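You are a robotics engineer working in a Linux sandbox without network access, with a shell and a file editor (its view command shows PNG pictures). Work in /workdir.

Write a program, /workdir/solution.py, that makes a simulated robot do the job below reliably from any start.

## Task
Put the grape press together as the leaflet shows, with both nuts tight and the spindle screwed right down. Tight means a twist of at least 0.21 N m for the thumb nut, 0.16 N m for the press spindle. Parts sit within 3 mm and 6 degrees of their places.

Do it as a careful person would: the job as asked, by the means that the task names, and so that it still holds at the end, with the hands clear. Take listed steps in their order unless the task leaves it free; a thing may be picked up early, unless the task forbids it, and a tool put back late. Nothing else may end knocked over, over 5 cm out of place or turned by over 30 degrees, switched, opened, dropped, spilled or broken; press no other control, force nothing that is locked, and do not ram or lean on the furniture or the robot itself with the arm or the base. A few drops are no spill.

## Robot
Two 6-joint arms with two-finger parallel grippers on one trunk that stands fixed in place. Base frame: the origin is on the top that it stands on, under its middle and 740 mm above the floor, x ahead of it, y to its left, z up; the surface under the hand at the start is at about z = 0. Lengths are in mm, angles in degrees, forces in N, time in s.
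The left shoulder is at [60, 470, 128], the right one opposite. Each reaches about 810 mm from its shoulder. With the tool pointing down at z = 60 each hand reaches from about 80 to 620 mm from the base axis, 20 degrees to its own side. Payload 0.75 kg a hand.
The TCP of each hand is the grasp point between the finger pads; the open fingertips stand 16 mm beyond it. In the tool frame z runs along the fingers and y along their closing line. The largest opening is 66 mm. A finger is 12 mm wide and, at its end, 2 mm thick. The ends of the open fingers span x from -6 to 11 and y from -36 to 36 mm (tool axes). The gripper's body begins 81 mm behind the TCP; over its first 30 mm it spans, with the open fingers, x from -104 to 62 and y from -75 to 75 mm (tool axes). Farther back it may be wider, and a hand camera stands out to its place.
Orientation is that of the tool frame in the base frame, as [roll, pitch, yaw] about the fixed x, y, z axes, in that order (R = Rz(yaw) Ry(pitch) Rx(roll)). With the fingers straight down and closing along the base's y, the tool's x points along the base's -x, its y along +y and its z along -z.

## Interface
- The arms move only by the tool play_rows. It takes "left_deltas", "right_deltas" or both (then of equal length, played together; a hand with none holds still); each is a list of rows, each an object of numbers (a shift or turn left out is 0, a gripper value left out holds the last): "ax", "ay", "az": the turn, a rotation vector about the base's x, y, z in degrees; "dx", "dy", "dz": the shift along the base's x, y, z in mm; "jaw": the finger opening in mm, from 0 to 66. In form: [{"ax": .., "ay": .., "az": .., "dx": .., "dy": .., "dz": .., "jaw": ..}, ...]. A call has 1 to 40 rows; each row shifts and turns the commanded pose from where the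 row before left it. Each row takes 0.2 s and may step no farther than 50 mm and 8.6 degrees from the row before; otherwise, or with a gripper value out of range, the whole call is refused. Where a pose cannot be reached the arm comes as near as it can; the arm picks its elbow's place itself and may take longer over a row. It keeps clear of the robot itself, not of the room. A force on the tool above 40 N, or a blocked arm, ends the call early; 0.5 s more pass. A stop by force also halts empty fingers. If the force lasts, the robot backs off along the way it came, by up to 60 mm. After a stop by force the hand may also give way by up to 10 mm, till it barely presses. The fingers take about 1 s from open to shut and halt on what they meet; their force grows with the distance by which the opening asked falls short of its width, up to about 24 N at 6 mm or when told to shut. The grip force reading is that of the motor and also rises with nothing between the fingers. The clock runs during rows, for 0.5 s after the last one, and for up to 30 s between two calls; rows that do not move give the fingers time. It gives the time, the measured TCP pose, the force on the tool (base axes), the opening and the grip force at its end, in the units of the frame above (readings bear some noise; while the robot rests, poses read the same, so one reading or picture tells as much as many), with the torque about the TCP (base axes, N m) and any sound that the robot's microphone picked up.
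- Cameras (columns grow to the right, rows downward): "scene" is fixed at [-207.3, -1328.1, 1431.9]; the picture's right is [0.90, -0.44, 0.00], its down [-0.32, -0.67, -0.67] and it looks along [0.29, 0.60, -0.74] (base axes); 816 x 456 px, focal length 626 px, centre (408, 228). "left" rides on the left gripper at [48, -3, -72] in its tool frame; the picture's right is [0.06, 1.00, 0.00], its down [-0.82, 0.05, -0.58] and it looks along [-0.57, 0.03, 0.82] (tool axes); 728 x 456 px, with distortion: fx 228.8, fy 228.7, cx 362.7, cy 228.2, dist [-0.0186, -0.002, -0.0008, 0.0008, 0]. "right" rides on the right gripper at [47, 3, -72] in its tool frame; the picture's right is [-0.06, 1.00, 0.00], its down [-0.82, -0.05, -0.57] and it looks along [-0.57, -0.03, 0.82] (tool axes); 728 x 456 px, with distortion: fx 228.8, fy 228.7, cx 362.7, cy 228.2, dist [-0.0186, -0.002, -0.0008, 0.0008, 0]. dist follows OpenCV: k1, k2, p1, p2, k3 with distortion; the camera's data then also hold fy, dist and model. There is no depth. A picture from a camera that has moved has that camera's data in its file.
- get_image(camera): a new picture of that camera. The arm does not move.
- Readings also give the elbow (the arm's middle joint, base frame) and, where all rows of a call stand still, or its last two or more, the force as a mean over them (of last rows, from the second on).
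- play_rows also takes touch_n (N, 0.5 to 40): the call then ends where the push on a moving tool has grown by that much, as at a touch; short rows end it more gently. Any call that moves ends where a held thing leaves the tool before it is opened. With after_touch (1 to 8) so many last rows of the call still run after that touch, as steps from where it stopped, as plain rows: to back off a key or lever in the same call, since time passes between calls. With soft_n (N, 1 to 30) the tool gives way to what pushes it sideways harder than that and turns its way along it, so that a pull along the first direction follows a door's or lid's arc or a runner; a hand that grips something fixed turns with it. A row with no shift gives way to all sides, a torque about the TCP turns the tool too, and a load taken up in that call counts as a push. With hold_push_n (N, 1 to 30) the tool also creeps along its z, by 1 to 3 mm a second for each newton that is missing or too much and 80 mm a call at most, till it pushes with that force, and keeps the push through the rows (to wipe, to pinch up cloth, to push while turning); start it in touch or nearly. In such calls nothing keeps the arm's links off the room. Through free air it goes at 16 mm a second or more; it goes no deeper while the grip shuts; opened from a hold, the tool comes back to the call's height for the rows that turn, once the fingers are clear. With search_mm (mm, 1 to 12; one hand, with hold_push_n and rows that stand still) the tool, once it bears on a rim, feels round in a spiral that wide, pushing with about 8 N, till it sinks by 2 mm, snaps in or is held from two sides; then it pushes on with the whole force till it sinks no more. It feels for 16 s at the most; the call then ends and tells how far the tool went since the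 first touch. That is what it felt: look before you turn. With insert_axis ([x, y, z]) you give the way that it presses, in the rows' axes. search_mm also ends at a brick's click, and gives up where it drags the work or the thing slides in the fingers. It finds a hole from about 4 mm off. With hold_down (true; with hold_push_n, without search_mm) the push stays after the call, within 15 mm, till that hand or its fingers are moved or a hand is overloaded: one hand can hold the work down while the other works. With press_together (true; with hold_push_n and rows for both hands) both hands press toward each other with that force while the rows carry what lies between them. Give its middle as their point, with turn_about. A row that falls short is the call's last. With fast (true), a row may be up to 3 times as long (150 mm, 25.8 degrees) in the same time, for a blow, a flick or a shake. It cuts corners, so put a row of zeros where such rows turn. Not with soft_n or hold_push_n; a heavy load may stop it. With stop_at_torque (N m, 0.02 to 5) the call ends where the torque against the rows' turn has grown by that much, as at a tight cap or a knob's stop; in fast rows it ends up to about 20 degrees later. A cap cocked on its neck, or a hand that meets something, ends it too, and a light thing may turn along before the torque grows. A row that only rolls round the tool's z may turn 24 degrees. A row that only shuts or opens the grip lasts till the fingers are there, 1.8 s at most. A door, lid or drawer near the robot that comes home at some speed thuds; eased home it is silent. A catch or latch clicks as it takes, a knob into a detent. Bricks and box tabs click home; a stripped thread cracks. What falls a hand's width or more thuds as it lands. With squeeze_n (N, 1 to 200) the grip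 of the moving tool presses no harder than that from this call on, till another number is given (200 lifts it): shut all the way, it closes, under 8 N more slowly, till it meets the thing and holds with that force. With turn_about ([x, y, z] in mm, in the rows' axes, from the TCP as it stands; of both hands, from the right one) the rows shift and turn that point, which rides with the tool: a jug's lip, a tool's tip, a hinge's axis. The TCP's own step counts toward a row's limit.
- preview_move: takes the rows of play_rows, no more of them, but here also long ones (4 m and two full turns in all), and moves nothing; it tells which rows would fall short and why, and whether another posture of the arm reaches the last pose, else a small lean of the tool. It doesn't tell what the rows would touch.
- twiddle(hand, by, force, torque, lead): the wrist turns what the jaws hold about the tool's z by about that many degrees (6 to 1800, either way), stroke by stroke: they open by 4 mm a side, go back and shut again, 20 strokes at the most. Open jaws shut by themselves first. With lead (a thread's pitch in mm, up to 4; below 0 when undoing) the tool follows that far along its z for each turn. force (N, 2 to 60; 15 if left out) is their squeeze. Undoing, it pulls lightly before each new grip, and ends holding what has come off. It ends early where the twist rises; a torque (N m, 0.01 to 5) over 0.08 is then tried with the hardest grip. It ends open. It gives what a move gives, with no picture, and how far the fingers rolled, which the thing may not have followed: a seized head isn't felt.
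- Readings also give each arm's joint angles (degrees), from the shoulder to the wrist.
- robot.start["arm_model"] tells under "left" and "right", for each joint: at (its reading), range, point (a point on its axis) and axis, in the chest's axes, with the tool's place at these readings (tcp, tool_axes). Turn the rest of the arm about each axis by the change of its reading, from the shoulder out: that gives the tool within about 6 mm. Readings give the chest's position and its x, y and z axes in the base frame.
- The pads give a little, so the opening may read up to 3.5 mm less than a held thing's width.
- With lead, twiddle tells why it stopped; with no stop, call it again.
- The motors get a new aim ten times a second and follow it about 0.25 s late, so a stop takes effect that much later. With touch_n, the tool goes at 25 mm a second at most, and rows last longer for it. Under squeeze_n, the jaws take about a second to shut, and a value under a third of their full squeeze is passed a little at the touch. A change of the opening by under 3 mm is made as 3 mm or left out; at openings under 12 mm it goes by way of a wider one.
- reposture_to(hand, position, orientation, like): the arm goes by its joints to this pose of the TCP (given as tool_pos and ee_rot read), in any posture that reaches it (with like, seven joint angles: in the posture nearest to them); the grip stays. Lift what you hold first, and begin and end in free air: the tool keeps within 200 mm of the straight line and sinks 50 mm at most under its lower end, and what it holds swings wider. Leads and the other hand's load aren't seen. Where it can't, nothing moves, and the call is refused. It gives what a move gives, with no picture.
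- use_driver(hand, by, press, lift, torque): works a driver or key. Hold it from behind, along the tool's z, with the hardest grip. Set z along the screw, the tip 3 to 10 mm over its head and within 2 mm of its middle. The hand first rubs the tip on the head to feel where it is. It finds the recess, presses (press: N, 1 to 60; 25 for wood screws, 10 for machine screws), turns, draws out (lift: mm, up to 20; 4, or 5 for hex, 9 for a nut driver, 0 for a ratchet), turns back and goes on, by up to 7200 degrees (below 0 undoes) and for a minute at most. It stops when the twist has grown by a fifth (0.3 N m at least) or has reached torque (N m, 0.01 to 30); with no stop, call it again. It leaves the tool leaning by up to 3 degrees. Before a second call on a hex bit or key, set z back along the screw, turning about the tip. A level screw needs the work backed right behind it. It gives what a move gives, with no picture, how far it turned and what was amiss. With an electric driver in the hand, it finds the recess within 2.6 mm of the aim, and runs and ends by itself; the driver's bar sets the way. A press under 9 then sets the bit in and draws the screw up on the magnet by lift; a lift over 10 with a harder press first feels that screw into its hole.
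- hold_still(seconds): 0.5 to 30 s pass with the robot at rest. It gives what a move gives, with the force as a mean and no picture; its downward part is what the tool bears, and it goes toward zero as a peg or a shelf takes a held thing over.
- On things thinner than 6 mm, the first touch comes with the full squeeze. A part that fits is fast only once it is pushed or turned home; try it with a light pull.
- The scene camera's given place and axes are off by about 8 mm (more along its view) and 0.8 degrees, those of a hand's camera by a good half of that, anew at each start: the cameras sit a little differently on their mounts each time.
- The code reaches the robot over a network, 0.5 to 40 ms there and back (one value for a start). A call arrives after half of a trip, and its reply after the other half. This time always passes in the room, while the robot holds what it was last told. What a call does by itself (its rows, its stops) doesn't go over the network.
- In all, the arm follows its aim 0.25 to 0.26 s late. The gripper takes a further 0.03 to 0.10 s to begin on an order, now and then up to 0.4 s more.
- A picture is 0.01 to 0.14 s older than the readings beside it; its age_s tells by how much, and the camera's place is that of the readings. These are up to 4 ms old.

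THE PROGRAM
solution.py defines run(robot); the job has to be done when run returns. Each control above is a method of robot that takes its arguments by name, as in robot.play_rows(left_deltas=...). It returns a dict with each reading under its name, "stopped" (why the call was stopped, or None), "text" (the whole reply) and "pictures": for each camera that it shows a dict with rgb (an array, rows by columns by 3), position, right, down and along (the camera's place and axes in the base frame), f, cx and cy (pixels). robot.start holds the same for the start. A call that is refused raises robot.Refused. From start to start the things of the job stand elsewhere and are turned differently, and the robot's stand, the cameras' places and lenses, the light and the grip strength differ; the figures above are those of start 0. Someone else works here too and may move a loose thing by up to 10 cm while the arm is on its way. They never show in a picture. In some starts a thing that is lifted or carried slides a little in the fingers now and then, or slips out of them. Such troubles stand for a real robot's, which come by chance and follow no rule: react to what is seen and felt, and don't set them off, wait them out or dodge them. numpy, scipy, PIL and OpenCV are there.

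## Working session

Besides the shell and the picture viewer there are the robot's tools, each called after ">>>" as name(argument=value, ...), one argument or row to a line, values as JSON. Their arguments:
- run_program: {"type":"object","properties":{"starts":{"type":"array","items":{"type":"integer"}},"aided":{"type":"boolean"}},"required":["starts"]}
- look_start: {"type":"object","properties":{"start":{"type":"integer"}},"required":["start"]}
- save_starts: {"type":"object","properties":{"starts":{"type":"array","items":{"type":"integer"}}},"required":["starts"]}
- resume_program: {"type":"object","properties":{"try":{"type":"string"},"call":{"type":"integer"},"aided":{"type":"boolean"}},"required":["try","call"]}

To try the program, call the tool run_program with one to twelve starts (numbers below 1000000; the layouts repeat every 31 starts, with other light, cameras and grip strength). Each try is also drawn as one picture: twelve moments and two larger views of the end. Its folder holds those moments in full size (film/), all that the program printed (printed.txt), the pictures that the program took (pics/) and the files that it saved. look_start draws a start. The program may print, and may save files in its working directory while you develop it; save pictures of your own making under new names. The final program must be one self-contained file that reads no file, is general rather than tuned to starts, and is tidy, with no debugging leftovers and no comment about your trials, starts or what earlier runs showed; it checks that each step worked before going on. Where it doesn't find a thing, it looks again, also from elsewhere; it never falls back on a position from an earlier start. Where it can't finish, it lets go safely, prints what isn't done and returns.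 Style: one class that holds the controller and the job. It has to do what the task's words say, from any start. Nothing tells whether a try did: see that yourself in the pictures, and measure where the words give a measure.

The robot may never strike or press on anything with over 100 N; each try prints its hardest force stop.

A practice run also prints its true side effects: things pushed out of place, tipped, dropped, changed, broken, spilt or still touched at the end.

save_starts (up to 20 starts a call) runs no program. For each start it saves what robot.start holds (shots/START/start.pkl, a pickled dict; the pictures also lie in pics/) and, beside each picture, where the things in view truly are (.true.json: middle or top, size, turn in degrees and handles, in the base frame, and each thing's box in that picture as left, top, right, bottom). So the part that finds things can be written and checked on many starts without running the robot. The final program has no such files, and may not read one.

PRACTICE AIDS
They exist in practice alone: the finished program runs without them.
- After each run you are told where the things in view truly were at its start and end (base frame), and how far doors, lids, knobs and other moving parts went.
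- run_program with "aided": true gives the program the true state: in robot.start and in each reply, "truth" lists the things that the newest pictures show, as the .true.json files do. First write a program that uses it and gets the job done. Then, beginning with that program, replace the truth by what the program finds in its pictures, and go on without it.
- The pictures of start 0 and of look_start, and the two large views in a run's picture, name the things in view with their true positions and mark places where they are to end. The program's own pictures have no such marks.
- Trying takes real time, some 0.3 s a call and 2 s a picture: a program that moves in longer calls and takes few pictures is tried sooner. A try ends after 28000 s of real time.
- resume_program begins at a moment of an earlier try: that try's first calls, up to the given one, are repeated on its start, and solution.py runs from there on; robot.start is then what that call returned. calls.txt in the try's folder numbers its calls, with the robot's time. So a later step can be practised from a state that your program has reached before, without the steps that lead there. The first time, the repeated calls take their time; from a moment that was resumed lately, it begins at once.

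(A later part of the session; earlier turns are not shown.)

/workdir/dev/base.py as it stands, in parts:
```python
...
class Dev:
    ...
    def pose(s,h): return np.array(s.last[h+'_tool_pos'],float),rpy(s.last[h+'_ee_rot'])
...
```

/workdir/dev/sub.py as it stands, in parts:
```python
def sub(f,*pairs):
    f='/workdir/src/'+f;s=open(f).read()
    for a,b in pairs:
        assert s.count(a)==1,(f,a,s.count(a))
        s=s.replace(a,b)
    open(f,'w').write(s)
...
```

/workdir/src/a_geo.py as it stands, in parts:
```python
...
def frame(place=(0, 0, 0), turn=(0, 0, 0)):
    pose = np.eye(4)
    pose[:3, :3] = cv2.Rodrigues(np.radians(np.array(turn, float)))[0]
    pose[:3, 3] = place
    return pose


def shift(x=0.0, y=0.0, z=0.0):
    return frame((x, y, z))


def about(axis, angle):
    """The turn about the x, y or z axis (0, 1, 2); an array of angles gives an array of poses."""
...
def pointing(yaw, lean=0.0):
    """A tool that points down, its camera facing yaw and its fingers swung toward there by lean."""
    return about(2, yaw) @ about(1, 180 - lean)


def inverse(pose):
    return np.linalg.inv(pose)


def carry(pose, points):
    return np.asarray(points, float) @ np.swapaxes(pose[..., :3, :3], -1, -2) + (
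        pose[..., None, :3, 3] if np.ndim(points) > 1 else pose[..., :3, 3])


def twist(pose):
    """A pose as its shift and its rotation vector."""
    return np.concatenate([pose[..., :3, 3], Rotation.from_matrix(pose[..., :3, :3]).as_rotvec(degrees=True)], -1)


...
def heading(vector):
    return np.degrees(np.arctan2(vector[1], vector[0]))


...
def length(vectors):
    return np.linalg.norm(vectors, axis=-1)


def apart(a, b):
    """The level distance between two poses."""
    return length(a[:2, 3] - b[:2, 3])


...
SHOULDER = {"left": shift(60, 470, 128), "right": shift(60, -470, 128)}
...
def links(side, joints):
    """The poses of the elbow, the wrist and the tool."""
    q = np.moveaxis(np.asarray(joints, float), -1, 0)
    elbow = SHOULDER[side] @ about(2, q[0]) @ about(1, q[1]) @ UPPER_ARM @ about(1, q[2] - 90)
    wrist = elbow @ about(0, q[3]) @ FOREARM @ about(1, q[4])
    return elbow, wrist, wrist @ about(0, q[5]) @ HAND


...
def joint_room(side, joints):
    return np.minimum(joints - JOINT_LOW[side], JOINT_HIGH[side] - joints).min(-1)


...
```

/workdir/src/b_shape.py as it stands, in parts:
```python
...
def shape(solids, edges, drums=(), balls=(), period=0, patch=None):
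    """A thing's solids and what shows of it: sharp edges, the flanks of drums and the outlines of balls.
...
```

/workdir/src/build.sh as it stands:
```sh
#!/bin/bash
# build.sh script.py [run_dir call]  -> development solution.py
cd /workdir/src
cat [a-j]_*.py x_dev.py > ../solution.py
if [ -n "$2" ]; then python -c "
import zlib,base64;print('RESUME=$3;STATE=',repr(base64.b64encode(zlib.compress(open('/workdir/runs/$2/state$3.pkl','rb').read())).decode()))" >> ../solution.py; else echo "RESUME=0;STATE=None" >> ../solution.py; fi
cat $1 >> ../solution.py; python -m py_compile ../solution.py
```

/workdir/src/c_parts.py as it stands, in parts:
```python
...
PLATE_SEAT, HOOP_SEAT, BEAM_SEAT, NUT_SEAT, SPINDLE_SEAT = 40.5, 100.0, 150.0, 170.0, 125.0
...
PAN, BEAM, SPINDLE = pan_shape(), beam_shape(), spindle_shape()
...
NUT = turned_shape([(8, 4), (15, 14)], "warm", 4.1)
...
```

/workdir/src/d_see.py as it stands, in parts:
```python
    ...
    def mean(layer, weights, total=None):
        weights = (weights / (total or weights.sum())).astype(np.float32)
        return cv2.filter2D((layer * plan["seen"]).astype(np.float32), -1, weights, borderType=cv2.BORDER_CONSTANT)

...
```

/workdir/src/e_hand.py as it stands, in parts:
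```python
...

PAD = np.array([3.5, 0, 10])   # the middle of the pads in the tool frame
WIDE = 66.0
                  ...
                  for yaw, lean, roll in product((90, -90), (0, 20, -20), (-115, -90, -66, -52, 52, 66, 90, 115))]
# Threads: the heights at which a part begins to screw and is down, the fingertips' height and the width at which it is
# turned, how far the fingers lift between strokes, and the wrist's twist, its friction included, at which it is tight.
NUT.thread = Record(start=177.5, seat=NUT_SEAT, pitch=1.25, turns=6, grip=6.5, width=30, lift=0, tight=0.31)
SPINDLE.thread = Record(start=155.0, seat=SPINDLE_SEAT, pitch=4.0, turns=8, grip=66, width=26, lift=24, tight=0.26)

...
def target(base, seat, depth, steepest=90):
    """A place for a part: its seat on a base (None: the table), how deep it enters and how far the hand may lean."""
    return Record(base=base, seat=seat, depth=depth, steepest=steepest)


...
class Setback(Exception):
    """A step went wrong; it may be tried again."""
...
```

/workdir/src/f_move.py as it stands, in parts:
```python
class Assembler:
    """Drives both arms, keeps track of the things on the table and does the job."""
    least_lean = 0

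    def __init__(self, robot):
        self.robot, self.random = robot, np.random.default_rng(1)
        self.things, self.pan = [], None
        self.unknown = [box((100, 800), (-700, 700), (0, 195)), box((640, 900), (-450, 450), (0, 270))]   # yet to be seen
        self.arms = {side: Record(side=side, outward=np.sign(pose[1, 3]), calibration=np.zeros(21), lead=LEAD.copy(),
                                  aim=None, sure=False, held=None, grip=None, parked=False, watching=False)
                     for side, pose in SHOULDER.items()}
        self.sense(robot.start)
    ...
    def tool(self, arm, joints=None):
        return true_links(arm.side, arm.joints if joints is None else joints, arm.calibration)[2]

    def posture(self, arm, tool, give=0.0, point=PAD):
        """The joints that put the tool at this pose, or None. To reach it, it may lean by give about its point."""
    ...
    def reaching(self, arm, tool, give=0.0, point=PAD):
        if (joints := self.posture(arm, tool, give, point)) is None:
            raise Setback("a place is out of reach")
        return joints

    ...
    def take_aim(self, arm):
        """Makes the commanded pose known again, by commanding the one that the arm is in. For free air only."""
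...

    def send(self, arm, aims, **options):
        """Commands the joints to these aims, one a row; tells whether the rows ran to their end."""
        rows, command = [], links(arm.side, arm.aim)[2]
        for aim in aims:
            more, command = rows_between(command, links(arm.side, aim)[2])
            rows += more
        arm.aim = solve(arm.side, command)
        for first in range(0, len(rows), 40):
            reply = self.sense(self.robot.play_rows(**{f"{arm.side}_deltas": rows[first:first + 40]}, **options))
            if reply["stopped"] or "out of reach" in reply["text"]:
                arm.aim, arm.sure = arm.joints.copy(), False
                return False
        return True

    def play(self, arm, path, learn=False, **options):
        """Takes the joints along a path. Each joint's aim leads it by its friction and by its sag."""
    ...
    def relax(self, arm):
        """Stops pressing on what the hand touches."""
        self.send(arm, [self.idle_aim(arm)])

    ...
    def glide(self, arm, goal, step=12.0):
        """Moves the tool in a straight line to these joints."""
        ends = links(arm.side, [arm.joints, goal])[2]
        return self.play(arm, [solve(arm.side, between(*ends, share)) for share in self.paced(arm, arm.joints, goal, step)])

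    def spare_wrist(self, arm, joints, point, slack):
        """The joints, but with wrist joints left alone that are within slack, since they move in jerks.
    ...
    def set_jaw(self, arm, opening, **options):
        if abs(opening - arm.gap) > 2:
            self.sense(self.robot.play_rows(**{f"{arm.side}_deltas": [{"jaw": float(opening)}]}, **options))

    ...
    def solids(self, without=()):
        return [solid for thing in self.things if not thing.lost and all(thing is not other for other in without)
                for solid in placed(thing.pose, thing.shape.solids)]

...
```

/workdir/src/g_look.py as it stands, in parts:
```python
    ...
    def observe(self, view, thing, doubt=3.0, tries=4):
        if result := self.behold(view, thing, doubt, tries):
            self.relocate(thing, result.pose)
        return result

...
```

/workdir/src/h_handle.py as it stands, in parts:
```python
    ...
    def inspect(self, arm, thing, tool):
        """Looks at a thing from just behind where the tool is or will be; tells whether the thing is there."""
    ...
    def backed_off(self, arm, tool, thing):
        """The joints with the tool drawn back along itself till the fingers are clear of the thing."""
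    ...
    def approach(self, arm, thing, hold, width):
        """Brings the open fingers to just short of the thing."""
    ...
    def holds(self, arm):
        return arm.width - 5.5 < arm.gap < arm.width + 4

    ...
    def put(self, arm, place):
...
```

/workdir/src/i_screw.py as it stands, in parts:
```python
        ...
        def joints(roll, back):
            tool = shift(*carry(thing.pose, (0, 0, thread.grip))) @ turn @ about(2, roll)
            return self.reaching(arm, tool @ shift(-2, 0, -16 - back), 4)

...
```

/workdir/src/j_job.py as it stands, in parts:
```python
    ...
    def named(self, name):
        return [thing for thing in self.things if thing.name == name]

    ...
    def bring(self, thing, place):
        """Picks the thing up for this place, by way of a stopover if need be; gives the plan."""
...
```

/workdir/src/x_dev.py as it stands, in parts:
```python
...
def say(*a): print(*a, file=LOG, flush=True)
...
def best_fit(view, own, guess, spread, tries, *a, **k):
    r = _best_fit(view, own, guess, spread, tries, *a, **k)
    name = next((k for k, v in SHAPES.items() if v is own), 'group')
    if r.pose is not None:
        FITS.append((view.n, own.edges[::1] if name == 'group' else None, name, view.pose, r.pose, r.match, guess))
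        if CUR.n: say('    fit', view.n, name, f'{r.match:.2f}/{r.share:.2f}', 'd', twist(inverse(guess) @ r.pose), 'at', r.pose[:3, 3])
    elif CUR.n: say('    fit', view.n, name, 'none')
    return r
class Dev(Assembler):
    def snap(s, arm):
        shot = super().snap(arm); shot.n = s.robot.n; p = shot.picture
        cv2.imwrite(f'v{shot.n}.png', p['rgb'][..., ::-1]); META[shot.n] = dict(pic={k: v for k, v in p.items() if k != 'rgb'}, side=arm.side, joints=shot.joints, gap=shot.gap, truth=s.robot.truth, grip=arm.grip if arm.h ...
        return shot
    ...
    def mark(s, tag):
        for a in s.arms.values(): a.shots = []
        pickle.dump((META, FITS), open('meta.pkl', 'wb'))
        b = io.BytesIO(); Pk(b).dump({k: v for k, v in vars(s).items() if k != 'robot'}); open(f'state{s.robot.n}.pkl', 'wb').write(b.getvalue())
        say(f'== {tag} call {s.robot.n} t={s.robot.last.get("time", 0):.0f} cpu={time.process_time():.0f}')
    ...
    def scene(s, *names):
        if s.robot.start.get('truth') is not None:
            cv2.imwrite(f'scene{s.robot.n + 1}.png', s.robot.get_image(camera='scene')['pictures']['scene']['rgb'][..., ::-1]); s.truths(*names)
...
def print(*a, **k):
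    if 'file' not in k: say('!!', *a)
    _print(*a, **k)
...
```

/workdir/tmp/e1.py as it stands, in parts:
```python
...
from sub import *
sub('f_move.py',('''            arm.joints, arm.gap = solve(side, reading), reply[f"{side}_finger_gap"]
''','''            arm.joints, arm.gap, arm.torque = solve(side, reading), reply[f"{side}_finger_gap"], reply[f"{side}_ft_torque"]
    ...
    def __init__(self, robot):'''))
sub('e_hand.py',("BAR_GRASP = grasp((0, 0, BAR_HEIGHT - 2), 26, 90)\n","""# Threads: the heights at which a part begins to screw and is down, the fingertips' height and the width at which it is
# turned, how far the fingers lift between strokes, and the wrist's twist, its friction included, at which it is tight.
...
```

```bash
cd /workdir; python -c "
import pickle,numpy as np
np.set_printoptions(linewidth=200,suppress=True,precision=2)
J=pickle.load(open('runs/030_start0/joints.pkl','rb'))
for j in J:
    if 800<=j['n']<=871: print(j['n'],len(j['aims']),'q0',j['q0'][:5],'dq',(j['q']-j['q0'])[:5],'a-q',(j['a']-j['q'])[:5], 'da',(j['a']-j['a0'])[:5])
"
```

```text
801 17 q0 [54.51 39.46 37.28 -0.57 92.13] dq [ 0.06  0.05 -0.18  0.01  0.04] a-q [ 0.05 -1.34 -0.46  0.05 -0.04] da [ 0.    0.01 -0.02 -0.    0.01]
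802 1 q0 [54.57 39.51 37.1  -0.56 92.17] dq [ 0.01  0.   -0.01 -0.04  0.  ] a-q [-0.03 -1.38 -0.34  0.07 -0.08] da [-0.06 -0.04  0.12 -0.02 -0.04]
804 13 q0 [54.6  39.54 37.02 -0.75 92.24] dq [ 0.02 -0.06 -0.29  0.21  0.22] a-q [-0.07 -1.36  0.03  0.01 -0.36] da [-0.   -0.    0.    0.01 -0.  ]
806 1 q0 [54.62 39.48 36.73 -0.54 92.46] dq [-0.04  0.07  0.39  0.   -0.96] a-q [-0.02 -0.06 -1.27  0.02  0.58] da [-0.    1.37 -0.91  0.   -0.02]
807 1 q0 [54.58 39.55 37.12 -0.54 91.5 ] dq [ 0.07 -0.27  1.12  0.04  0.56] a-q [ 0.09 -2.52 -0.5  -0.03  0.02] da [ 0.18 -2.73  1.88 -0.   -0.  ]
808 1 q0 [54.65 39.29 38.24 -0.5  92.06] dq [ 0.02  0.03 -0.46 -0.06 -0.29] a-q [ 0.06  0.06 -1.7   0.04  0.32] da [-0.    2.62 -1.66  0.    0.01]
809 1 q0 [54.67 39.32 37.78 -0.56 91.77] dq [ 0.    0.14 -0.23 -0.    0.09] a-q [ 0.06 -0.06 -1.42  0.04  0.24] da [ 0.    0.02  0.05 -0.    0.01]
810 1 q0 [54.67 39.46 37.55 -0.56 91.86] dq [ 0.05 -0.02 -0.57 -0.12  0.29] a-q [-0.06 -1.24 -0.19  0.14 -0.35] da [-0.07 -1.2   0.67 -0.02 -0.3 ]
812 17 q0 [54.64 39.53 37.22 -0.47 91.78] dq [-0.09  0.08 -0.22 -0.37  0.21] a-q [ 0.11 -1.4  -0.21  0.29 -0.18] da [ 0.  0. -0. -0.  0.]
813 1 q0 [54.55 39.6  37.   -0.84 91.99] dq [-0.    0.03 -0.05 -0.02  0.02] a-q [-0.02 -1.3  -0.68  0.04 -0.09] da [-0.13  0.13 -0.52 -0.27  0.11]
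815 13 q0 [54.55 39.63 36.95 -0.86 92.02] dq [-0.02 -0.01  0.17  0.1  -0.39] a-q [ 0.   -1.29 -0.85 -0.06  0.3 ] da [-0.  0. -0.  0.  0.]
816 1 q0 [54.53 39.62 37.12 -0.76 91.62] dq [ 0.04 -0.15  0.23 -0.08  0.4 ] a-q [ 0.23 -2.62  0.08  0.02 -0.12] da [ 0.27 -1.48  1.16 -0.   -0.02]
817 1 q0 [54.58 39.47 37.34 -0.84 92.03] dq [ 0.06  0.17 -1.31  0.11  0.3 ] a-q [ 0.27 -2.78 -0.15 -0.1  -0.41] da [ 0.1   0.01 -1.54 -0.01  0.01]
818 1 q0 [54.63 39.64 36.03 -0.74 92.33] dq [ 0.11 -0.02  1.98 -0.06 -1.04] a-q [ 0.17  0.03 -1.36 -0.05  0.62] da [ 0.    2.79  0.77 -0.01 -0.  ]
819 1 q0 [54.74 39.61 38.01 -0.79 91.29] dq [ 0.04 -0.79  0.43 -0.05  0.01] a-q [ 0.12 -2.19 -1.82  0.    0.64] da [-0.   -3.02 -0.04  0.    0.03]
820 1 q0 [54.78 38.82 38.44 -0.84 91.3 ] dq [ 0.02 -0.29  0.45  0.04 -0.44] a-q [ 0.01 -0.91 -1.06 -0.03  0.38] da [-0.09  0.98  1.22  0.01 -0.7 ]
822 17 q0 [54.7  38.6  38.75 -1.11 91.05] dq [ 0.05 -0.06 -0.11  0.03 -0.04] a-q [ 0.06 -0.93 -0.81  0.25  0.24] da [ 0.  0. -0. -0.  0.]
823 1 q0 [54.75 38.54 38.64 -1.08 91.01] dq [ 0.    0.01 -0.04 -0.    0.03] a-q [ 0.03 -1.21 -0.58  0.01 -0.09] da [-0.04 -0.27  0.19 -0.24 -0.3 ]
825 13 q0 [54.76 38.52 38.63 -0.94 91.02] dq [-0.01  0.08  0.02 -0.13 -0.36] a-q [ 0.03 -1.25 -0.64 -0.01  0.29] da [ 0.    0.   -0.01 -0.01  0.01]
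827 1 q0 [54.74 38.6  38.65 -1.07 90.67] dq [-0.24  1.35 -1.46  0.97  1.32] a-q [-0.16 -0.4  -0.77  0.26  0.07] da [-0.44  2.2  -1.6   1.24  1.1 ]
828 1 q0 [54.5  39.95 37.18 -0.1  91.99] dq [-0.11  0.01 -0.44  0.18  0.02] a-q [-0.05 -2.66 -0.43  0.08  0.03] da [-0.   -2.25 -0.1  -0.   -0.01]
829 1 q0 [54.39 39.97 36.74  0.08 92.02] dq [-0.01 -0.   -0.27  0.04  0.13] a-q [ 0.22 -2.75  0.05  0.05 -0.08] da [ 0.26 -0.09  0.21  0.    0.03]
830 1 q0 [54.38 39.97 36.47  0.12 92.15] dq [ 0.07 -0.04  0.14 -0.15 -0.11] a-q [-0.04 -1.36 -0.54  0.18  0.03] da [-0.2   1.35 -0.45 -0.02 -0.  ]
832 17 q0 [54.41 39.92 36.62  0.32 92.14] dq [-0.11 -0.13  0.11 -0.65 -0.03] a-q [ 0.11 -1.23 -0.65  0.48 -0.04] da [-0.  0. -0.  0.  0.]
833 1 q0 [54.29 39.79 36.72 -0.34 92.11] dq [-0.02 -0.12  0.26  0.05 -0.21] a-q [ 0.04 -1.28 -0.66 -0.02  0.12] da [-0.08 -0.18  0.25 -0.46 -0.04]
835 13 q0 [54.31 39.72 36.84 -0.43 92.  ] dq [-0.01  0.13  0.31  0.12 -0.23] a-q [ 0.02 -1.46 -0.82  0.    0.26] da [ 0.  0. -0. -0.  0.]
836 1 q0 [54.3  39.85 37.15 -0.31 91.76] dq [ 0.29 -0.11  0.2   0.01  0.05] a-q [ 0.17 -2.8  -0.18  0.    0.21] da [ 0.44 -1.45  0.84  0.01 -0.  ]
837 1 q0 [54.59 39.74 37.35 -0.3  91.81] dq [ 0.03 -0.06 -0.48 -0.05  0.45] a-q [ 0.14 -2.78 -0.23  0.05 -0.26] da [-0.   -0.03 -0.53 -0.   -0.01]
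838 1 q0 [54.61 39.69 36.87 -0.35 92.27] dq [ 0.04 -0.32  0.96 -0.13 -0.79] a-q [-0.02 -1.16 -1.22  0.15  0.68] da [-0.13  1.3  -0.03 -0.03  0.15]
840 17 q0 [54.44 39.27 37.97 -0.36 91.58] dq [ 0.14  0.62 -1.46 -0.24  1.09] a-q [ 0.05 -1.68  0.09  0.27 -0.51] da [-0.    0.01 -0.01  0.    0.01]
841 1 q0 [54.58 39.89 36.51 -0.6  92.67] dq [ 0.01  0.   -0.   -0.02  0.  ] a-q [ 0.01 -1.48 -0.25  0.04 -0.11] da [-0.04  0.2  -0.35 -0.25  0.39]
843 13 q0 [54.6  39.96 36.36 -0.77 92.76] dq [-0.03 -0.11  0.22  0.19 -0.24] a-q [ 0.01 -1.43 -0.34 -0.    0.04] da [-0.    0.01 -0.01  0.    0.01]
845 1 q0 [54.58 39.85 36.57 -0.58 92.53] dq [ 0.1   0.95 -0.94 -0.06  0.48] a-q [ 0.16 -0.94  0.23  0.06 -0.42] da [ 0.25  1.44 -0.37 -0.    0.01]
846 1 q0 [54.68 40.8  35.63 -0.63 93.  ] dq [-0.02 -0.2   0.17  0.12 -0.45] a-q [ 0.18 -3.68  1.34 -0.06 -1.06] da [-0.   -2.93  1.27 -0.   -1.1 ]
847 1 q0 [54.66 40.6  35.8  -0.51 92.55] dq [ 0.01 -0.64  0.77 -0.01 -0.62] a-q [ 0.18 -2.97  0.09 -0.06 -0.46] da [ 0.    0.06 -0.48 -0.   -0.02]
848 1 q0 [54.66 39.96 36.57 -0.52 91.93] dq [-0.01 -0.65  1.06  0.01 -0.55] a-q [ 0.18 -2.58 -0.38 -0.08  0.09] da [-0.   -0.27  0.6   0.   -0.  ]
849 1 q0 [54.66 39.3  37.63 -0.51 91.37] dq [ 0.02 -0.07  0.15 -0.07 -0.16] a-q [-0.01 -1.54 -0.34  0.07 -0.06] da [-0.17  0.98  0.18  0.08 -0.31]
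851 17 q0 [54.67 39.19 37.97 -0.36 91.02] dq [-0.12 -0.22  0.21 -0.63 -0.07] a-q [ 0.13 -1.28 -0.73  0.49  0.19] da [ 0. -0.  0. -0. -0.]
852 1 q0 [54.54 38.98 38.18 -0.99 90.96] dq [-0.02  0.1  -0.18  0.06  0.15] a-q [ 0.03 -1.7  -0.01 -0.04 -0.38] da [-0.12 -0.33  0.54 -0.47 -0.42]
854 13 q0 [54.55 38.97 38.16 -0.87 90.96] dq [-0.02 -0.05  0.1  -0.15 -0.24] a-q [ 0.02 -1.55 -0.28  0.05  0.01] da [ 0.  0. -0. -0.  0.]
855 1 q0 [54.53 38.92 38.26 -1.02 90.73] dq [-0.19  0.1  -0.22  1.09  0.44] a-q [-0.02 -1.65  0.43  0.1  -0.44] da [-0.23  0.    0.49  1.14 -0.  ]
856 1 q0 [54.34 39.02 38.04  0.07 91.17] dq [ 0.02 -0.12  0.98 -0.01 -0.58] a-q [ 0.22 -0.12 -0.55  0.11  0.15] da [ 0.27  1.4  -0.    0.    0.  ]
857 1 q0 [54.37 38.9  39.02  0.06 90.59] dq [ 0.05  0.57 -0.79 -0.    0.71] a-q [ 0.2  -0.21 -1.2   0.11  0.52] da [ 0.03  0.49 -1.44 -0.    1.09]
858 1 q0 [54.42 39.47 38.23  0.05 91.3 ] dq [ 0.07 -0.23 -0.63  0.03  0.57] a-q [ 0.13 -2.56 -0.57  0.08 -0.03] da [ 0.   -2.58  0.01 -0.    0.02]
859 1 q0 [54.49 39.24 37.61  0.08 91.88] dq [ 0.03 -0.04  0.03 -0.13 -0.15] a-q [ 0.02 -1.36 -0.33  0.13  0.06] da [-0.09  1.16  0.27 -0.08 -0.06]
861 17 q0 [54.35 39.17 37.16 -0.21 92.36] dq [ 0.04 -0.04  0.06  0.17 -0.12] a-q [ 0.14 -1.29  0.08  0.12 -0.45] da [-0.   -0.    0.    0.01 -0.  ]
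862 1 q0 [54.39 39.14 37.23 -0.04 92.23] dq [-0.02 -0.1   0.18  0.05 -0.15] a-q [ 0.06 -1.3  -0.48 -0.05  0.06] da [-0.1  -0.11 -0.38 -0.13  0.36]
864 13 q0 [54.38 39.07 37.19  0.09 92.32] dq [ 0.06 -0.04  0.85 -0.24 -0.55] a-q [-0.   -1.3  -1.1   0.11  0.36] da [ 0.   -0.01  0.02 -0.   -0.01]
866 1 q0 [54.43 39.03 38.05 -0.15 91.77] dq [0.1  0.14 0.12 0.03 0.02] a-q [ 0.14  0.07 -1.3   0.08  0.33] da [ 0.24  1.52 -0.08 -0.   -0.01]
867 1 q0 [54.53 39.17 38.17 -0.12 91.79] dq [-0.02  0.23 -0.28  0.09  0.13] a-q [-0.13 -0.03 -1.29 -0.01  0.18] da [-0.29  0.12 -0.28 -0.   -0.02]
868 1 q0 [54.51 39.4  37.88 -0.04 91.92] dq [-0.06  0.41 -0.59 -0.01  0.18] a-q [-0.12 -0.32 -1.02 -0.   -0.  ] da [-0.05  0.12 -0.32  0.   -0.  ]
869 1 q0 [54.45 39.82 37.29 -0.04 92.1 ] dq [-0.06  0.01 -1.08  0.01  0.29] a-q [-0.05 -2.68 -0.1  -0.02 -0.3 ] da [ 0.   -2.34 -0.15 -0.   -0.01]
870 1 q0 [54.39 39.83 36.21 -0.03 92.39] dq [-0.   -0.15  0.17 -0.05 -0.23] a-q [ 0.02 -1.23 -0.45  0.05  0.14] da [ 0.07  1.3  -0.19  0.02  0.21]
```

```bash
cd /workdir; ls runs; python -c "
import pickle,numpy as np,glob
np.set_printoptions(linewidth=200,suppress=True,precision=2)
rows=[]
for f in glob.glob('runs/*/joints.pkl'):
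    for j in pickle.load(open(f,'rb')):
        if not j['ok']: continue
        rows.append(np.r_[j['q'][2],(j['a']-j['a0'])[2],(j['q']-j['q0'])[2],(j['a']-j['q'])[2],len(j['aims']),abs(j['a']-j['a0'])[:5].max(),(j['a']-j['a0'])[1]])
R=np.array(rows);print(len(R))
for lo,hi in ((20,30),(30,36),(36,42),(42,48),(48,56),(56,66),(66,80),(80,170)):
    m=(R[:,0]>=lo)&(R[:,0]<hi)
    still=m&(abs(R[:,1])<0.05)
    up=m&(R[:,1]>0.7); dn=m&(R[:,1]<-0.7)
    f=lambda x:'%3d %5.2f+-%.2f'%(len(x),np.mean(x),np.std(x)) if len(x) else '       -      '
    print(lo,hi,'still dq',f(R[still,2]),'| up a-q',f(R[up,3]),'| dn a-q',f(R[dn,3]))
"
```

```text
002_start1
003_start0
004_start0
005_start0
006_start31
007_start0
008_start13
009_start1
009_start11
009_start12
009_start4
009_start7
009_start9
010_start12
011_start12
012_start0
013_start0
014_start0
015_start0
016_start0
017_start0
018_start0
019_start0
019_start31
020_start0
021_start0
022_start0
022_start1
023_start0
023_start1
023_start31
024_start0
025_start0
026_start0
027_start0
028_start0
029_start0
030_start0
2262
20 30 still dq        -       | up a-q   1 -0.06+-0.00 | dn a-q  12 -0.47+-0.92
30 36 still dq  21 -0.20+-0.50 | up a-q  17 -0.21+-0.82 | dn a-q  33 -0.92+-0.81
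36 42 still dq  55 -0.01+-0.53 | up a-q  18  0.04+-0.63 | dn a-q  25 -1.09+-0.76
42 48 still dq  45 -0.07+-0.41 | up a-q  42 -0.00+-0.48 | dn a-q  73 -0.98+-0.51
48 56 still dq  35  0.03+-0.30 | up a-q  43  0.03+-0.45 | dn a-q  40 -0.90+-0.46
56 66 still dq   7  0.06+-0.25 | up a-q  26 -0.03+-0.31 | dn a-q  47 -0.83+-0.41
66 80 still dq  29  0.18+-0.22 | up a-q 118  0.09+-0.26 | dn a-q  86 -0.67+-0.30
80 170 still dq 309  0.00+-0.13 | up a-q 208  0.13+-0.22 | dn a-q 139 -0.79+-0.23
```

```bash
cd /workdir/src
cat > s3.py <<'E'
def script(d):
    np.set_printoptions(precision=2)
    arm = d.arms['right']
    for a in d.arms.values(): d.take_aim(a)
    d.unknown = []
    base = np.array([10., 25, 37, 0, 100, 0])
    d.play(arm, np.linspace(arm.joints, base, 12)[1:])
    d.relax(arm); A = arm.aim.copy()
    def go(tag, aims):
        q0 = arm.joints.copy(); d.send(arm, aims); say(tag, 'dq', (arm.joints - q0)[[1, 2, 4]], 'a-q', (arm.aim - arm.joints)[[1, 2, 4]])
    for j, size in ((1, 1.0), (2, 1.5)):
        for tag in ('one', 'one+3', 'four', 'wiggle'):
            for k in range(6):
                B = A.copy(); B[j] += size * (-1) ** k
                if tag == 'one': aims = [B]
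                if tag == 'one+3': aims = [B] * 4
                if tag == 'four': aims = np.linspace(arm.aim, B, 5)[1:]
                if tag == 'wiggle': aims = [B + (0, 0, 0, 0, 0, w) for w in (0.2, -0.2, 0.2, 0)]
                go(f'{j} {tag}', aims)
E
./build.sh s3.py
```

```text
(no output)
```

>>> run_program(
  starts=[0],
  aided=true,
)

```text
start 0: the program ran to its end; ended at 62 s after 52 calls; force stops 0; side effects: none; picture: runs/031_start0/film.png
truly, at the start (base frame, mm): grape press pan middle [370.0, -117.0, 94.0], turned -95.0 degrees; drain board middle [478.0, -384.0, 17.0], turned 18.0 degrees; oak stave middle [191.0, 150.0, 51.0], turned -55.0 degrees; oak stave middle [218.0, 112.0, 51.0], turned -55.0 degrees; oak stave middle [244.0, 75.0, 51.0], turned -55.0 degrees; oak stave middle [235.0, 181.0, 51.0], turned -55.0 degrees; oak stave middle [262.0, 143.0, 51.0], turned -55.0 degrees; oak stave middle [288.0, 106.0, 51.0], turned -55.0 degrees; oak stave middle [293.0, -326.0, 51.0], turned -78.0 degrees; oak stave middle [303.0, -370.0, 51.0], turned -78.0 degrees; oak stave middle [313.0, -415.0, 51.0], turned -78.0 degrees; oak stave middle [346.0, -314.0, 51.0], turned -78.0 degrees; oak stave middle [356.0, -359.0, 51.0], turned -78.0 degrees; oak stave middle [366.0, -404.0, 51.0], turned -78.0 degrees; basket hoop middle [458.0, 128.0, 9.0], turned -90.0 degrees; pressing plate middle [428.0, -632.0, 43.0], turned 34.0 degrees
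truly, at the end (base frame, mm): grape press pan middle [370.0, -117.0, 94.0], turned -95.0 degrees; drain board middle [478.0, -384.0, 17.0], turned 18.0 degrees; oak stave middle [191.0, 150.0, 51.0], turned -55.0 degrees; oak stave middle [218.0, 112.0, 51.0], turned -55.0 degrees; oak stave middle [244.0, 75.0, 51.0], turned -55.0 degrees; oak stave middle [235.0, 181.0, 51.0], turned -55.0 degrees; oak stave middle [262.0, 143.0, 51.0], turned -55.0 degrees; oak stave middle [288.0, 106.0, 51.0], turned -55.0 degrees; oak stave middle [293.0, -326.0, 51.0], turned -78.0 degrees; oak stave middle [303.0, -370.0, 51.0], turned -78.0 degrees; oak stave middle [313.0, -415.0, 51.0], turned -78.0 degrees; oak stave middle [346.0, -314.0, 51.0], turned -78.0 degrees; oak stave middle [356.0, -359.0, 51.0], turned -78.0 degrees; oak stave middle [366.0, -404.0, 51.0], turned -78.0 degrees; basket hoop middle [458.0, 128.0, 9.0], turned -90.0 degrees; pressing plate middle [428.0, -632.0, 43.0], turned 34.0 degrees
```

```bash
cd /workdir; cut -c1-150 runs/031_start0/log.txt
```

```text
1 reposture_to  | 
2 reposture_to  | 
1 one dq [-0.06  0.16 -0.1 ] a-q [-0.21 -0.42  0.04]
1 one dq [-0.07  0.12 -0.05] a-q [-2.1  -0.61  0.13]
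1 one dq [ 0.08 -0.18  0.1 ] a-q [-0.22 -0.36 -0.01]
1 one dq [-0.06  0.27 -0.21] a-q [-2.12 -0.7   0.24]
1 one dq [ 0.07 -0.19  0.21] a-q [-0.23 -0.44 -0.02]
1 one dq [-0.07 -0.51  0.28] a-q [-2.13 -0.   -0.25]
1 one+3 dq [ 0.1  0.9 -0.6] a-q [-0.27 -0.83  0.31]
1 one+3 dq [ 0.   -1.23  0.92] a-q [-2.23  0.33 -0.57]
1 one+3 dq [ 0.01  1.02 -0.83] a-q [-0.28 -0.62  0.21]
1 one+3 dq [ 0.1  -0.71  0.61] a-q [-2.34  0.02 -0.35]
1 one+3 dq [-0.03  0.25 -0.32] a-q [-0.35 -0.16 -0.08]
1 one+3 dq [ 0.01 -0.04  0.03] a-q [-2.33 -0.18 -0.07]
1 four dq [ 0.12 -0.05  0.13] a-q [-0.48 -0.06 -0.24]
1 four dq [-0.06 -0.17  0.14] a-q [-2.38  0.04 -0.34]
1 four dq [ 0.06  0.39 -0.35] a-q [-0.48 -0.28 -0.03]
1 four dq [-0.06 -0.25  0.31] a-q [-2.38 -0.11 -0.29]
1 four dq [ 0.    0.49 -0.49] a-q [-0.42 -0.53  0.16]
1 four dq [ 0.18 -0.92  0.85] a-q [-2.56  0.32 -0.64]
1 wiggle dq [-0.09  0.45 -0.36] a-q [-0.5  -0.08 -0.3 ]
1 wiggle dq [-0.27  0.15 -0.18] a-q [-2.2  -0.28 -0.09]
1 wiggle dq [-0.05  0.72 -0.37] a-q [-0.18 -0.95  0.25]
1 wiggle dq [-0.28 -0.22  0.1 ] a-q [-1.88 -0.78  0.18]
1 wiggle dq [ 0.08  0.39 -0.28] a-q [ 0.01 -1.12  0.44]
1 wiggle dq [-0.06 -0.86  0.72] a-q [-1.9  -0.31 -0.26]
2 one dq [0.07 0.91 0.12] a-q [-1.    0.33 -0.42]
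2 one dq [ 0.   -0.74 -0.56] a-q [-1.02 -1.89  0.12]
2 one dq [-0.02  1.73 -0.11] a-q [-0.98 -0.65  0.25]
2 one dq [ 0.06 -2.83  0.47] a-q [-1.07 -0.79 -0.24]
2 one dq [-0.11  2.43 -0.23] a-q [-0.94 -0.25  0.01]
2 one dq [ 0.11 -2.47 -0.04] a-q [-1.07 -0.75  0.03]
2 one+3 dq [-0.09  2.74 -0.15] a-q [-0.95 -0.53  0.2 ]
2 one+3 dq [ 0.06 -2.16 -0.  ] a-q [-1.03 -1.34  0.18]
2 one+3 dq [-0.16  1.98 -0.12] a-q [-0.86 -0.35  0.32]
2 one+3 dq [ 0.12 -2.93  0.21] a-q [-0.99 -0.39  0.09]
2 one+3 dq [-0.05  2.49  0.16] a-q [-0.93  0.09 -0.05]
2 one+3 dq [ 0.02 -2.06 -0.05] a-q [-0.97 -0.81 -0.01]
2 four dq [0.11 1.36 0.33] a-q [-1.06  0.8  -0.32]
2 four dq [-0.03 -1.61 -0.06] a-q [-1.05 -0.56 -0.28]
2 four dq [-0.09  2.19 -0.2 ] a-q [-0.94  0.21 -0.06]
2 four dq [ 0.   -1.85 -0.05] a-q [-0.96 -0.91 -0.02]
2 four dq [-0.01  1.91  0.2 ] a-q [-0.93  0.15 -0.21]
2 four dq [ 0.16 -2.8   0.24] a-q [-1.1  -0.02 -0.47]
2 wiggle dq [-0.09  3.   -0.32] a-q [-0.99 -0.05 -0.13]
2 wiggle dq [-0.02 -2.12  0.04] a-q [-1.   -0.9  -0.19]
2 wiggle dq [-0.05  1.49 -0.04] a-q [-0.93  0.58 -0.13]
2 wiggle dq [ 0.02 -1.26 -0.26] a-q [-0.97 -1.13  0.11]
2 wiggle dq [ 0.02  2.59 -0.  ] a-q [-0.96 -0.75  0.13]
2 wiggle dq [-0.07 -2.62 -0.01] a-q [-0.91 -1.09  0.12]
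== end call 52 t=62 cpu=1
```

```bash
cd /workdir/src; cat > i_screw.py <<'E'

    # ------------------------------------------------------------ screwing

    def stance(self, thing):
        """The arm, the least leaning turn of its tool and the lean with which it can roll over the thing."""
        spot = carry(thing.pose, (0, 0, thing.shape.thread.grip))
        arms = sorted(self.arms.values(), key=lambda arm: apart(thing.pose, SHOULDER[arm.side]))
        for lean, arm in product(range(0, 40, 2), arms):
            turn = pointing(heading(spot - SHOULDER[arm.side][:3, 3]), lean)
            postures = [self.posture(arm, shift(*spot) @ turn @ shift(*-TIPS) @ shift(z=-back))
                        for back in (0, thing.shape.thread.lift + 8)]
            if all(joints is not None for joints in postures) and postures[0][2] > 42 - lean / 4:
                return arm, turn, lean
        raise Setback(f"the {thing.name} is out of reach")

    def rolled(self, aim, angle, step=8.0):
        """Aims that turn the wrist alone to this angle."""
        return list(np.linspace(aim, np.r_[aim[:5], angle], int(abs(angle - aim[5]) / step) + 2)[1:])

    def wrist_twist(self, arm):
        return np.dot(arm.torque, -links(arm.side, arm.joints)[2][:3, 2])

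    def height_on_thread(self, thing):
        return (inverse(self.pan.pose) @ thing.pose)[2, 3] - thing.shape.thread.seat

    def gauge(self, arm, thing):
        """Sees how far down a thing is on its thread, and how it is turned."""
        view = self.view(self.snap(arm))
        if not (self.observe(view, self.pan) or self.observe(view, self.pan, 10, 20)):
            self.pan.lost = True
            raise Setback("the pan is not where it was")
        turns = (0, -15, 15, -35, 35, -60, 60, 90) if thing.shape.period else (0,)
        for turn in turns:
            result = best_fit(view, thing.shape, thing.pose @ about(2, turn), (0.5, 0.5, 3, 0.7, 0.7, 10), 5, self.solids([thing]), enough=0.6)
            if result.match > 0.45:
                change = twist(inverse(thing.pose) @ result.pose)
                thing.pose = thing.pose @ frame((0, 0, change[2]), (0, 0, change[5]))
                return
        raise Setback(f"the {thing.name} is not seen on its thread")

    def steady(self, arm, joints, slack):
        """Gets the fingertips to where these joints have them, in height to within slack; tells whether it did."""
        for _ in range(10):
            tips = carry(self.tool(arm), TIPS)
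            off = tips - carry(self.tool(arm, joints), TIPS)
            goal = self.spare_wrist(arm, joints, TIPS, 1.5)
            if length(off[:2]) < 2.8 and abs(joints[5] - arm.joints[5]) < 8:
                if abs(off[2]) < slack:
                    return True
                goal = arm.joints.copy()
                goal[2] += np.degrees(off[2] / length(tips[:2] - links(arm.side, goal)[0][:2, 3]))
            self.play(arm, [goal if joint_room(arm.side, goal) > 0 else joints])
        return False

    def take_turn(self, arm, thing, turn, first, look):
        """Lets go of a thing that is being screwed and gets ready for a new grip, with the wrist rolled back to about first."""
        thread = thing.shape.thread

        def joints(back):
            rolls = np.arange(first, first + max(thing.shape.period, 1), 2)
            roll = rolls[np.abs((turn @ about(2, rolls))[:, :3, 1] @ thing.pose[:3, 1]).argmin()]
            spot = carry(thing.pose, (0, 0, thread.grip - np.clip(self.height_on_thread(thing) / 2, 0, 2.5)))
            return self.reaching(arm, shift(*spot) @ turn @ about(2, roll) @ shift(*-TIPS) @ shift(z=-back), 4)

        if thread.lift:
            lifted = np.r_[joints(thread.lift)[:5], arm.joints[5]]
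            self.play(arm, list(np.linspace(arm.joints, lifted, 4)[1:]) + [lifted] + self.rolled(lifted, joints(0)[5]), jaw=thread.opening)
        else:
            self.send(arm, self.rolled(arm.aim, joints(0)[5]), jaw=thread.opening)
        if look:
            self.gauge(arm, thing)
        if thread.lift:
            self.steady(arm, joints(thread.lift), 6)
            self.glide(arm, joints(0), 8)
        if not self.steady(arm, joints(0), thread.slack + np.clip(self.height_on_thread(thing) / 3, 0, 1.5)):
            raise Setback(f"the fingers did not get round the {thing.name}")

    def wind(self, arm, thing, angle, step, **options):
        """Grips the thing and turns it on till the wrist is at this angle; tells whether nothing stopped it."""
        before = arm.joints[5]
        ran = self.send(arm, self.rolled(arm.aim, angle, step), jaw=0, **options)
        turned = (arm.joints[5] - before) * self.holds(arm)
        thing.pose = thing.pose @ frame((0, 0, -turned / 360 * thing.shape.thread.pitch), (0, 0, -turned))
        return ran

    def tighten(self, arm, thing):
        """Turns on in small steps; tells whether the twist got high enough, or so high that the fingers slip."""
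        twists, thread = [0], thing.shape.thread
        for _ in range(6):
            self.wind(arm, thing, arm.aim[5] + 3.5, 2)
            twists.append(self.wrist_twist(arm))
            if not self.holds(arm):
                break
            if twists[-1] > thread.tight + 0.16 or thread.tight + 0.07 < twists[-2] > twists[-1] - 0.02:
                return True
        return False

    def screw_down(self, thing):
        thread = thing.shape.thread
        arm, turn, lean = self.stance(thing)
        swing = 90 if thing.shape.period else 115 if lean < 10 else np.degrees(np.arcsin(0.16 / np.sin(np.radians(lean))))
        hold = inverse(thing.pose) @ shift(*carry(thing.pose, (0, 0, thread.grip))) @ turn @ shift(*-TIPS)
        self.inspect(arm, thing, thing.pose @ hold)
        self.approach(arm, thing, hold, thread.width)
        self.gauge(arm, thing)
        arm.width, middle, unseen = thread.width, arm.joints[5], np.inf
        if not thread.lift:
            self.glide(arm, self.reaching(arm, thing.pose @ hold, 4), 8)
        for _ in range(int(thread.turns * 180 / swing) + 12):
            self.take_turn(arm, thing, turn, -swing - thing.shape.period / 6, look := unseen > 400)
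            ran = self.wind(arm, thing, middle + swing, 6, stop_at_torque=0.17 + lean / 600)
            unseen = (0 if look else unseen) + (2 * swing if self.holds(arm) else np.inf)
            if not ran:
                self.relax(arm)
                self.take_turn(arm, thing, turn, -10 - thing.shape.period / 2, True)
                thing.firm = self.height_on_thread(thing) < 2.5 and self.tighten(arm, thing)
                if thing.firm:
                    break
        self.relax(arm)
        self.set_jaw(arm, thread.opening)
        self.glide(arm, self.backed_off(arm, self.tool(arm), thing), 8)
        if not thing.firm:
            raise Setback(f"the {thing.name} does not screw down")
E
cd ../dev; python - <<'E'
from sub import sub
sub('f_move.py',('''    least_lean = 0
''',''),
('''    def send(self, arm, aims, **options):
        """Commands the joints to these aims, one a row; tells whether the rows ran to their end."""
        rows, command = [], links(arm.side, arm.aim)[2]''','''    def send(self, arm, aims, jaw=None, **options):
        """Commands the jaw if it is given, then the joints to these aims, one a row; tells whether the rows ran to their end."""
        rows, command = [] if jaw is None else [{"jaw": float(jaw)}], links(arm.side, arm.aim)[2]'''))
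sub('e_hand.py',('''PAD = np.array([3.5, 0, 10])   # the middle of the pads in the tool frame''','''PAD, TIPS = np.array([3.5, 0, 10]), np.array([2.5, 0, 16])   # the middle of the pads and of their ends, in the tool frame'''),
('''# Threads: the heights at which a part begins to screw and is down, the fingertips' height and the width at which it is
# turned, how far the fingers lift between strokes, and the wrist's twist, its friction included, at which it is tight.
NUT.thread = Record(start=177.5, seat=NUT_SEAT, pitch=1.25, turns=6, grip=6.5, width=30, lift=0, tight=0.31)
SPINDLE.thread = Record(start=155.0, seat=SPINDLE_SEAT, pitch=4.0, turns=8, grip=66, width=26, lift=24, tight=0.26)''',
'''# Threads: the heights at which a part begins to screw and is down; the fingertips' height on it, with its slack; the width at
# which it is turned; how far the fingers open and lift between strokes; and the twist in N m at which it is tight.
NUT.thread = Record(start=177.5, seat=NUT_SEAT, pitch=1.25, turns=6, grip=6.8, slack=1.8, width=30, opening=40, lift=0, tight=0.21)
SPINDLE.thread = Record(start=155.0, seat=SPINDLE_SEAT, pitch=4.0, turns=8, grip=67, slack=4, width=26, opening=45, lift=24, tight=0.16)'''))
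E
cat sub.py; cd ../src; cat > s2.py <<'E'
def script(d):
    nut = d.named('thumb nut')[1]
    d.screw_down(nut); d.mark('nut2'); d.scene('pan')
    sp = d.named('spindle')[0]
    plan = d.bring(sp, target(d.pan, shift(z=155), 23)); d.mark('spindle held'); d.put(plan.arm, plan.place); d.mark('spindle on'); d.scene('pan')
    d.screw_down(sp)
E
./build.sh s2.py 030_start0 658
```

```text
def sub(f,*pairs):
    f='/workdir/src/'+f;s=open(f).read()
    for a,b in pairs:
        assert s.count(a)==1,(f,a,s.count(a))
        s=s.replace(a,b)
    open(f,'w').write(s)
def cut(f,start,end,new):
    f='/workdir/src/'+f;s=open(f).read()
    assert s.count(start)==1,(start,s.count(start))
    a=s.index(start);b=s.index(end,a+1) if end else len(s)
    open(f,'w').write(s[:a]+new+s[b:])
```

>>> resume_program(
  try="030_start0",
  call=658,
  aided=true,
)

```text
start 0: the program ran to its end; ended at 1172 s after 80 calls; force stops 0; side effects: none; picture: runs/032_start0/film.png
truly, at the start (base frame, mm): grape press pan middle [370.0, -117.0, 94.0], turned -95.0 degrees; drain board middle [478.0, -384.0, 17.0], turned 18.0 degrees; oak stave middle [191.0, 150.0, 51.0], turned -55.0 degrees; oak stave middle [218.0, 112.0, 51.0], turned -55.0 degrees; oak stave middle [244.0, 75.0, 51.0], turned -55.0 degrees; oak stave middle [235.0, 181.0, 51.0], turned -55.0 degrees; oak stave middle [262.0, 143.0, 51.0], turned -55.0 degrees; oak stave middle [288.0, 106.0, 51.0], turned -55.0 degrees; oak stave middle [293.0, -326.0, 51.0], turned -78.0 degrees; oak stave middle [303.0, -370.0, 51.0], turned -78.0 degrees; oak stave middle [313.0, -415.0, 51.0], turned -78.0 degrees; oak stave middle [346.0, -314.0, 51.0], turned -78.0 degrees; oak stave middle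 [356.0, -359.0, 51.0], turned -78.0 degrees; oak stave middle [366.0, -404.0, 51.0], turned -78.0 degrees; basket hoop middle [458.0, 128.0, 9.0], turned -90.0 degrees; pressing plate middle [428.0, -632.0, 43.0], turned 34.0 degrees
truly, at the end (base frame, mm): grape press pan middle [370.0, -117.0, 94.0], turned -95.0 degrees; oak stave middle [191.0, 150.0, 51.0], turned -55.0 degrees; oak stave middle [218.0, 112.0, 51.0], turned -55.0 degrees; oak stave middle [244.0, 75.0, 51.0], turned -55.0 degrees; oak stave middle [235.0, 181.0, 51.0], turned -55.0 degrees; oak stave middle [262.0, 143.0, 51.0], turned -55.0 degrees; oak stave middle [288.0, 106.0, 51.0], turned -55.0 degrees; oak stave middle [293.0, -326.0, 51.0], turned -78.0 degrees; oak stave middle [303.0, -370.0, 51.0], turned -78.0 degrees; oak stave middle [313.0, -415.0, 51.0], turned -78.0 degrees; oak stave middle [346.0, -314.0, 51.0], turned -78.0 degrees; oak stave middle [356.0, -359.0, 51.0], turned -78.0 degrees; oak stave middle [366.0, -404.0, 51.0], turned -78.0 degrees; basket hoop middle [458.0, 128.0, 9.0], turned -90.0 degrees; pressing plate middle [381.0, -119.0, 83.0], turned 96.0 degrees; press crossbar middle [381.0, -118.0, 164.0], turned 85.0 degrees
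FAILED 738 Setback('the fingers did not get round the thumb nut')
```

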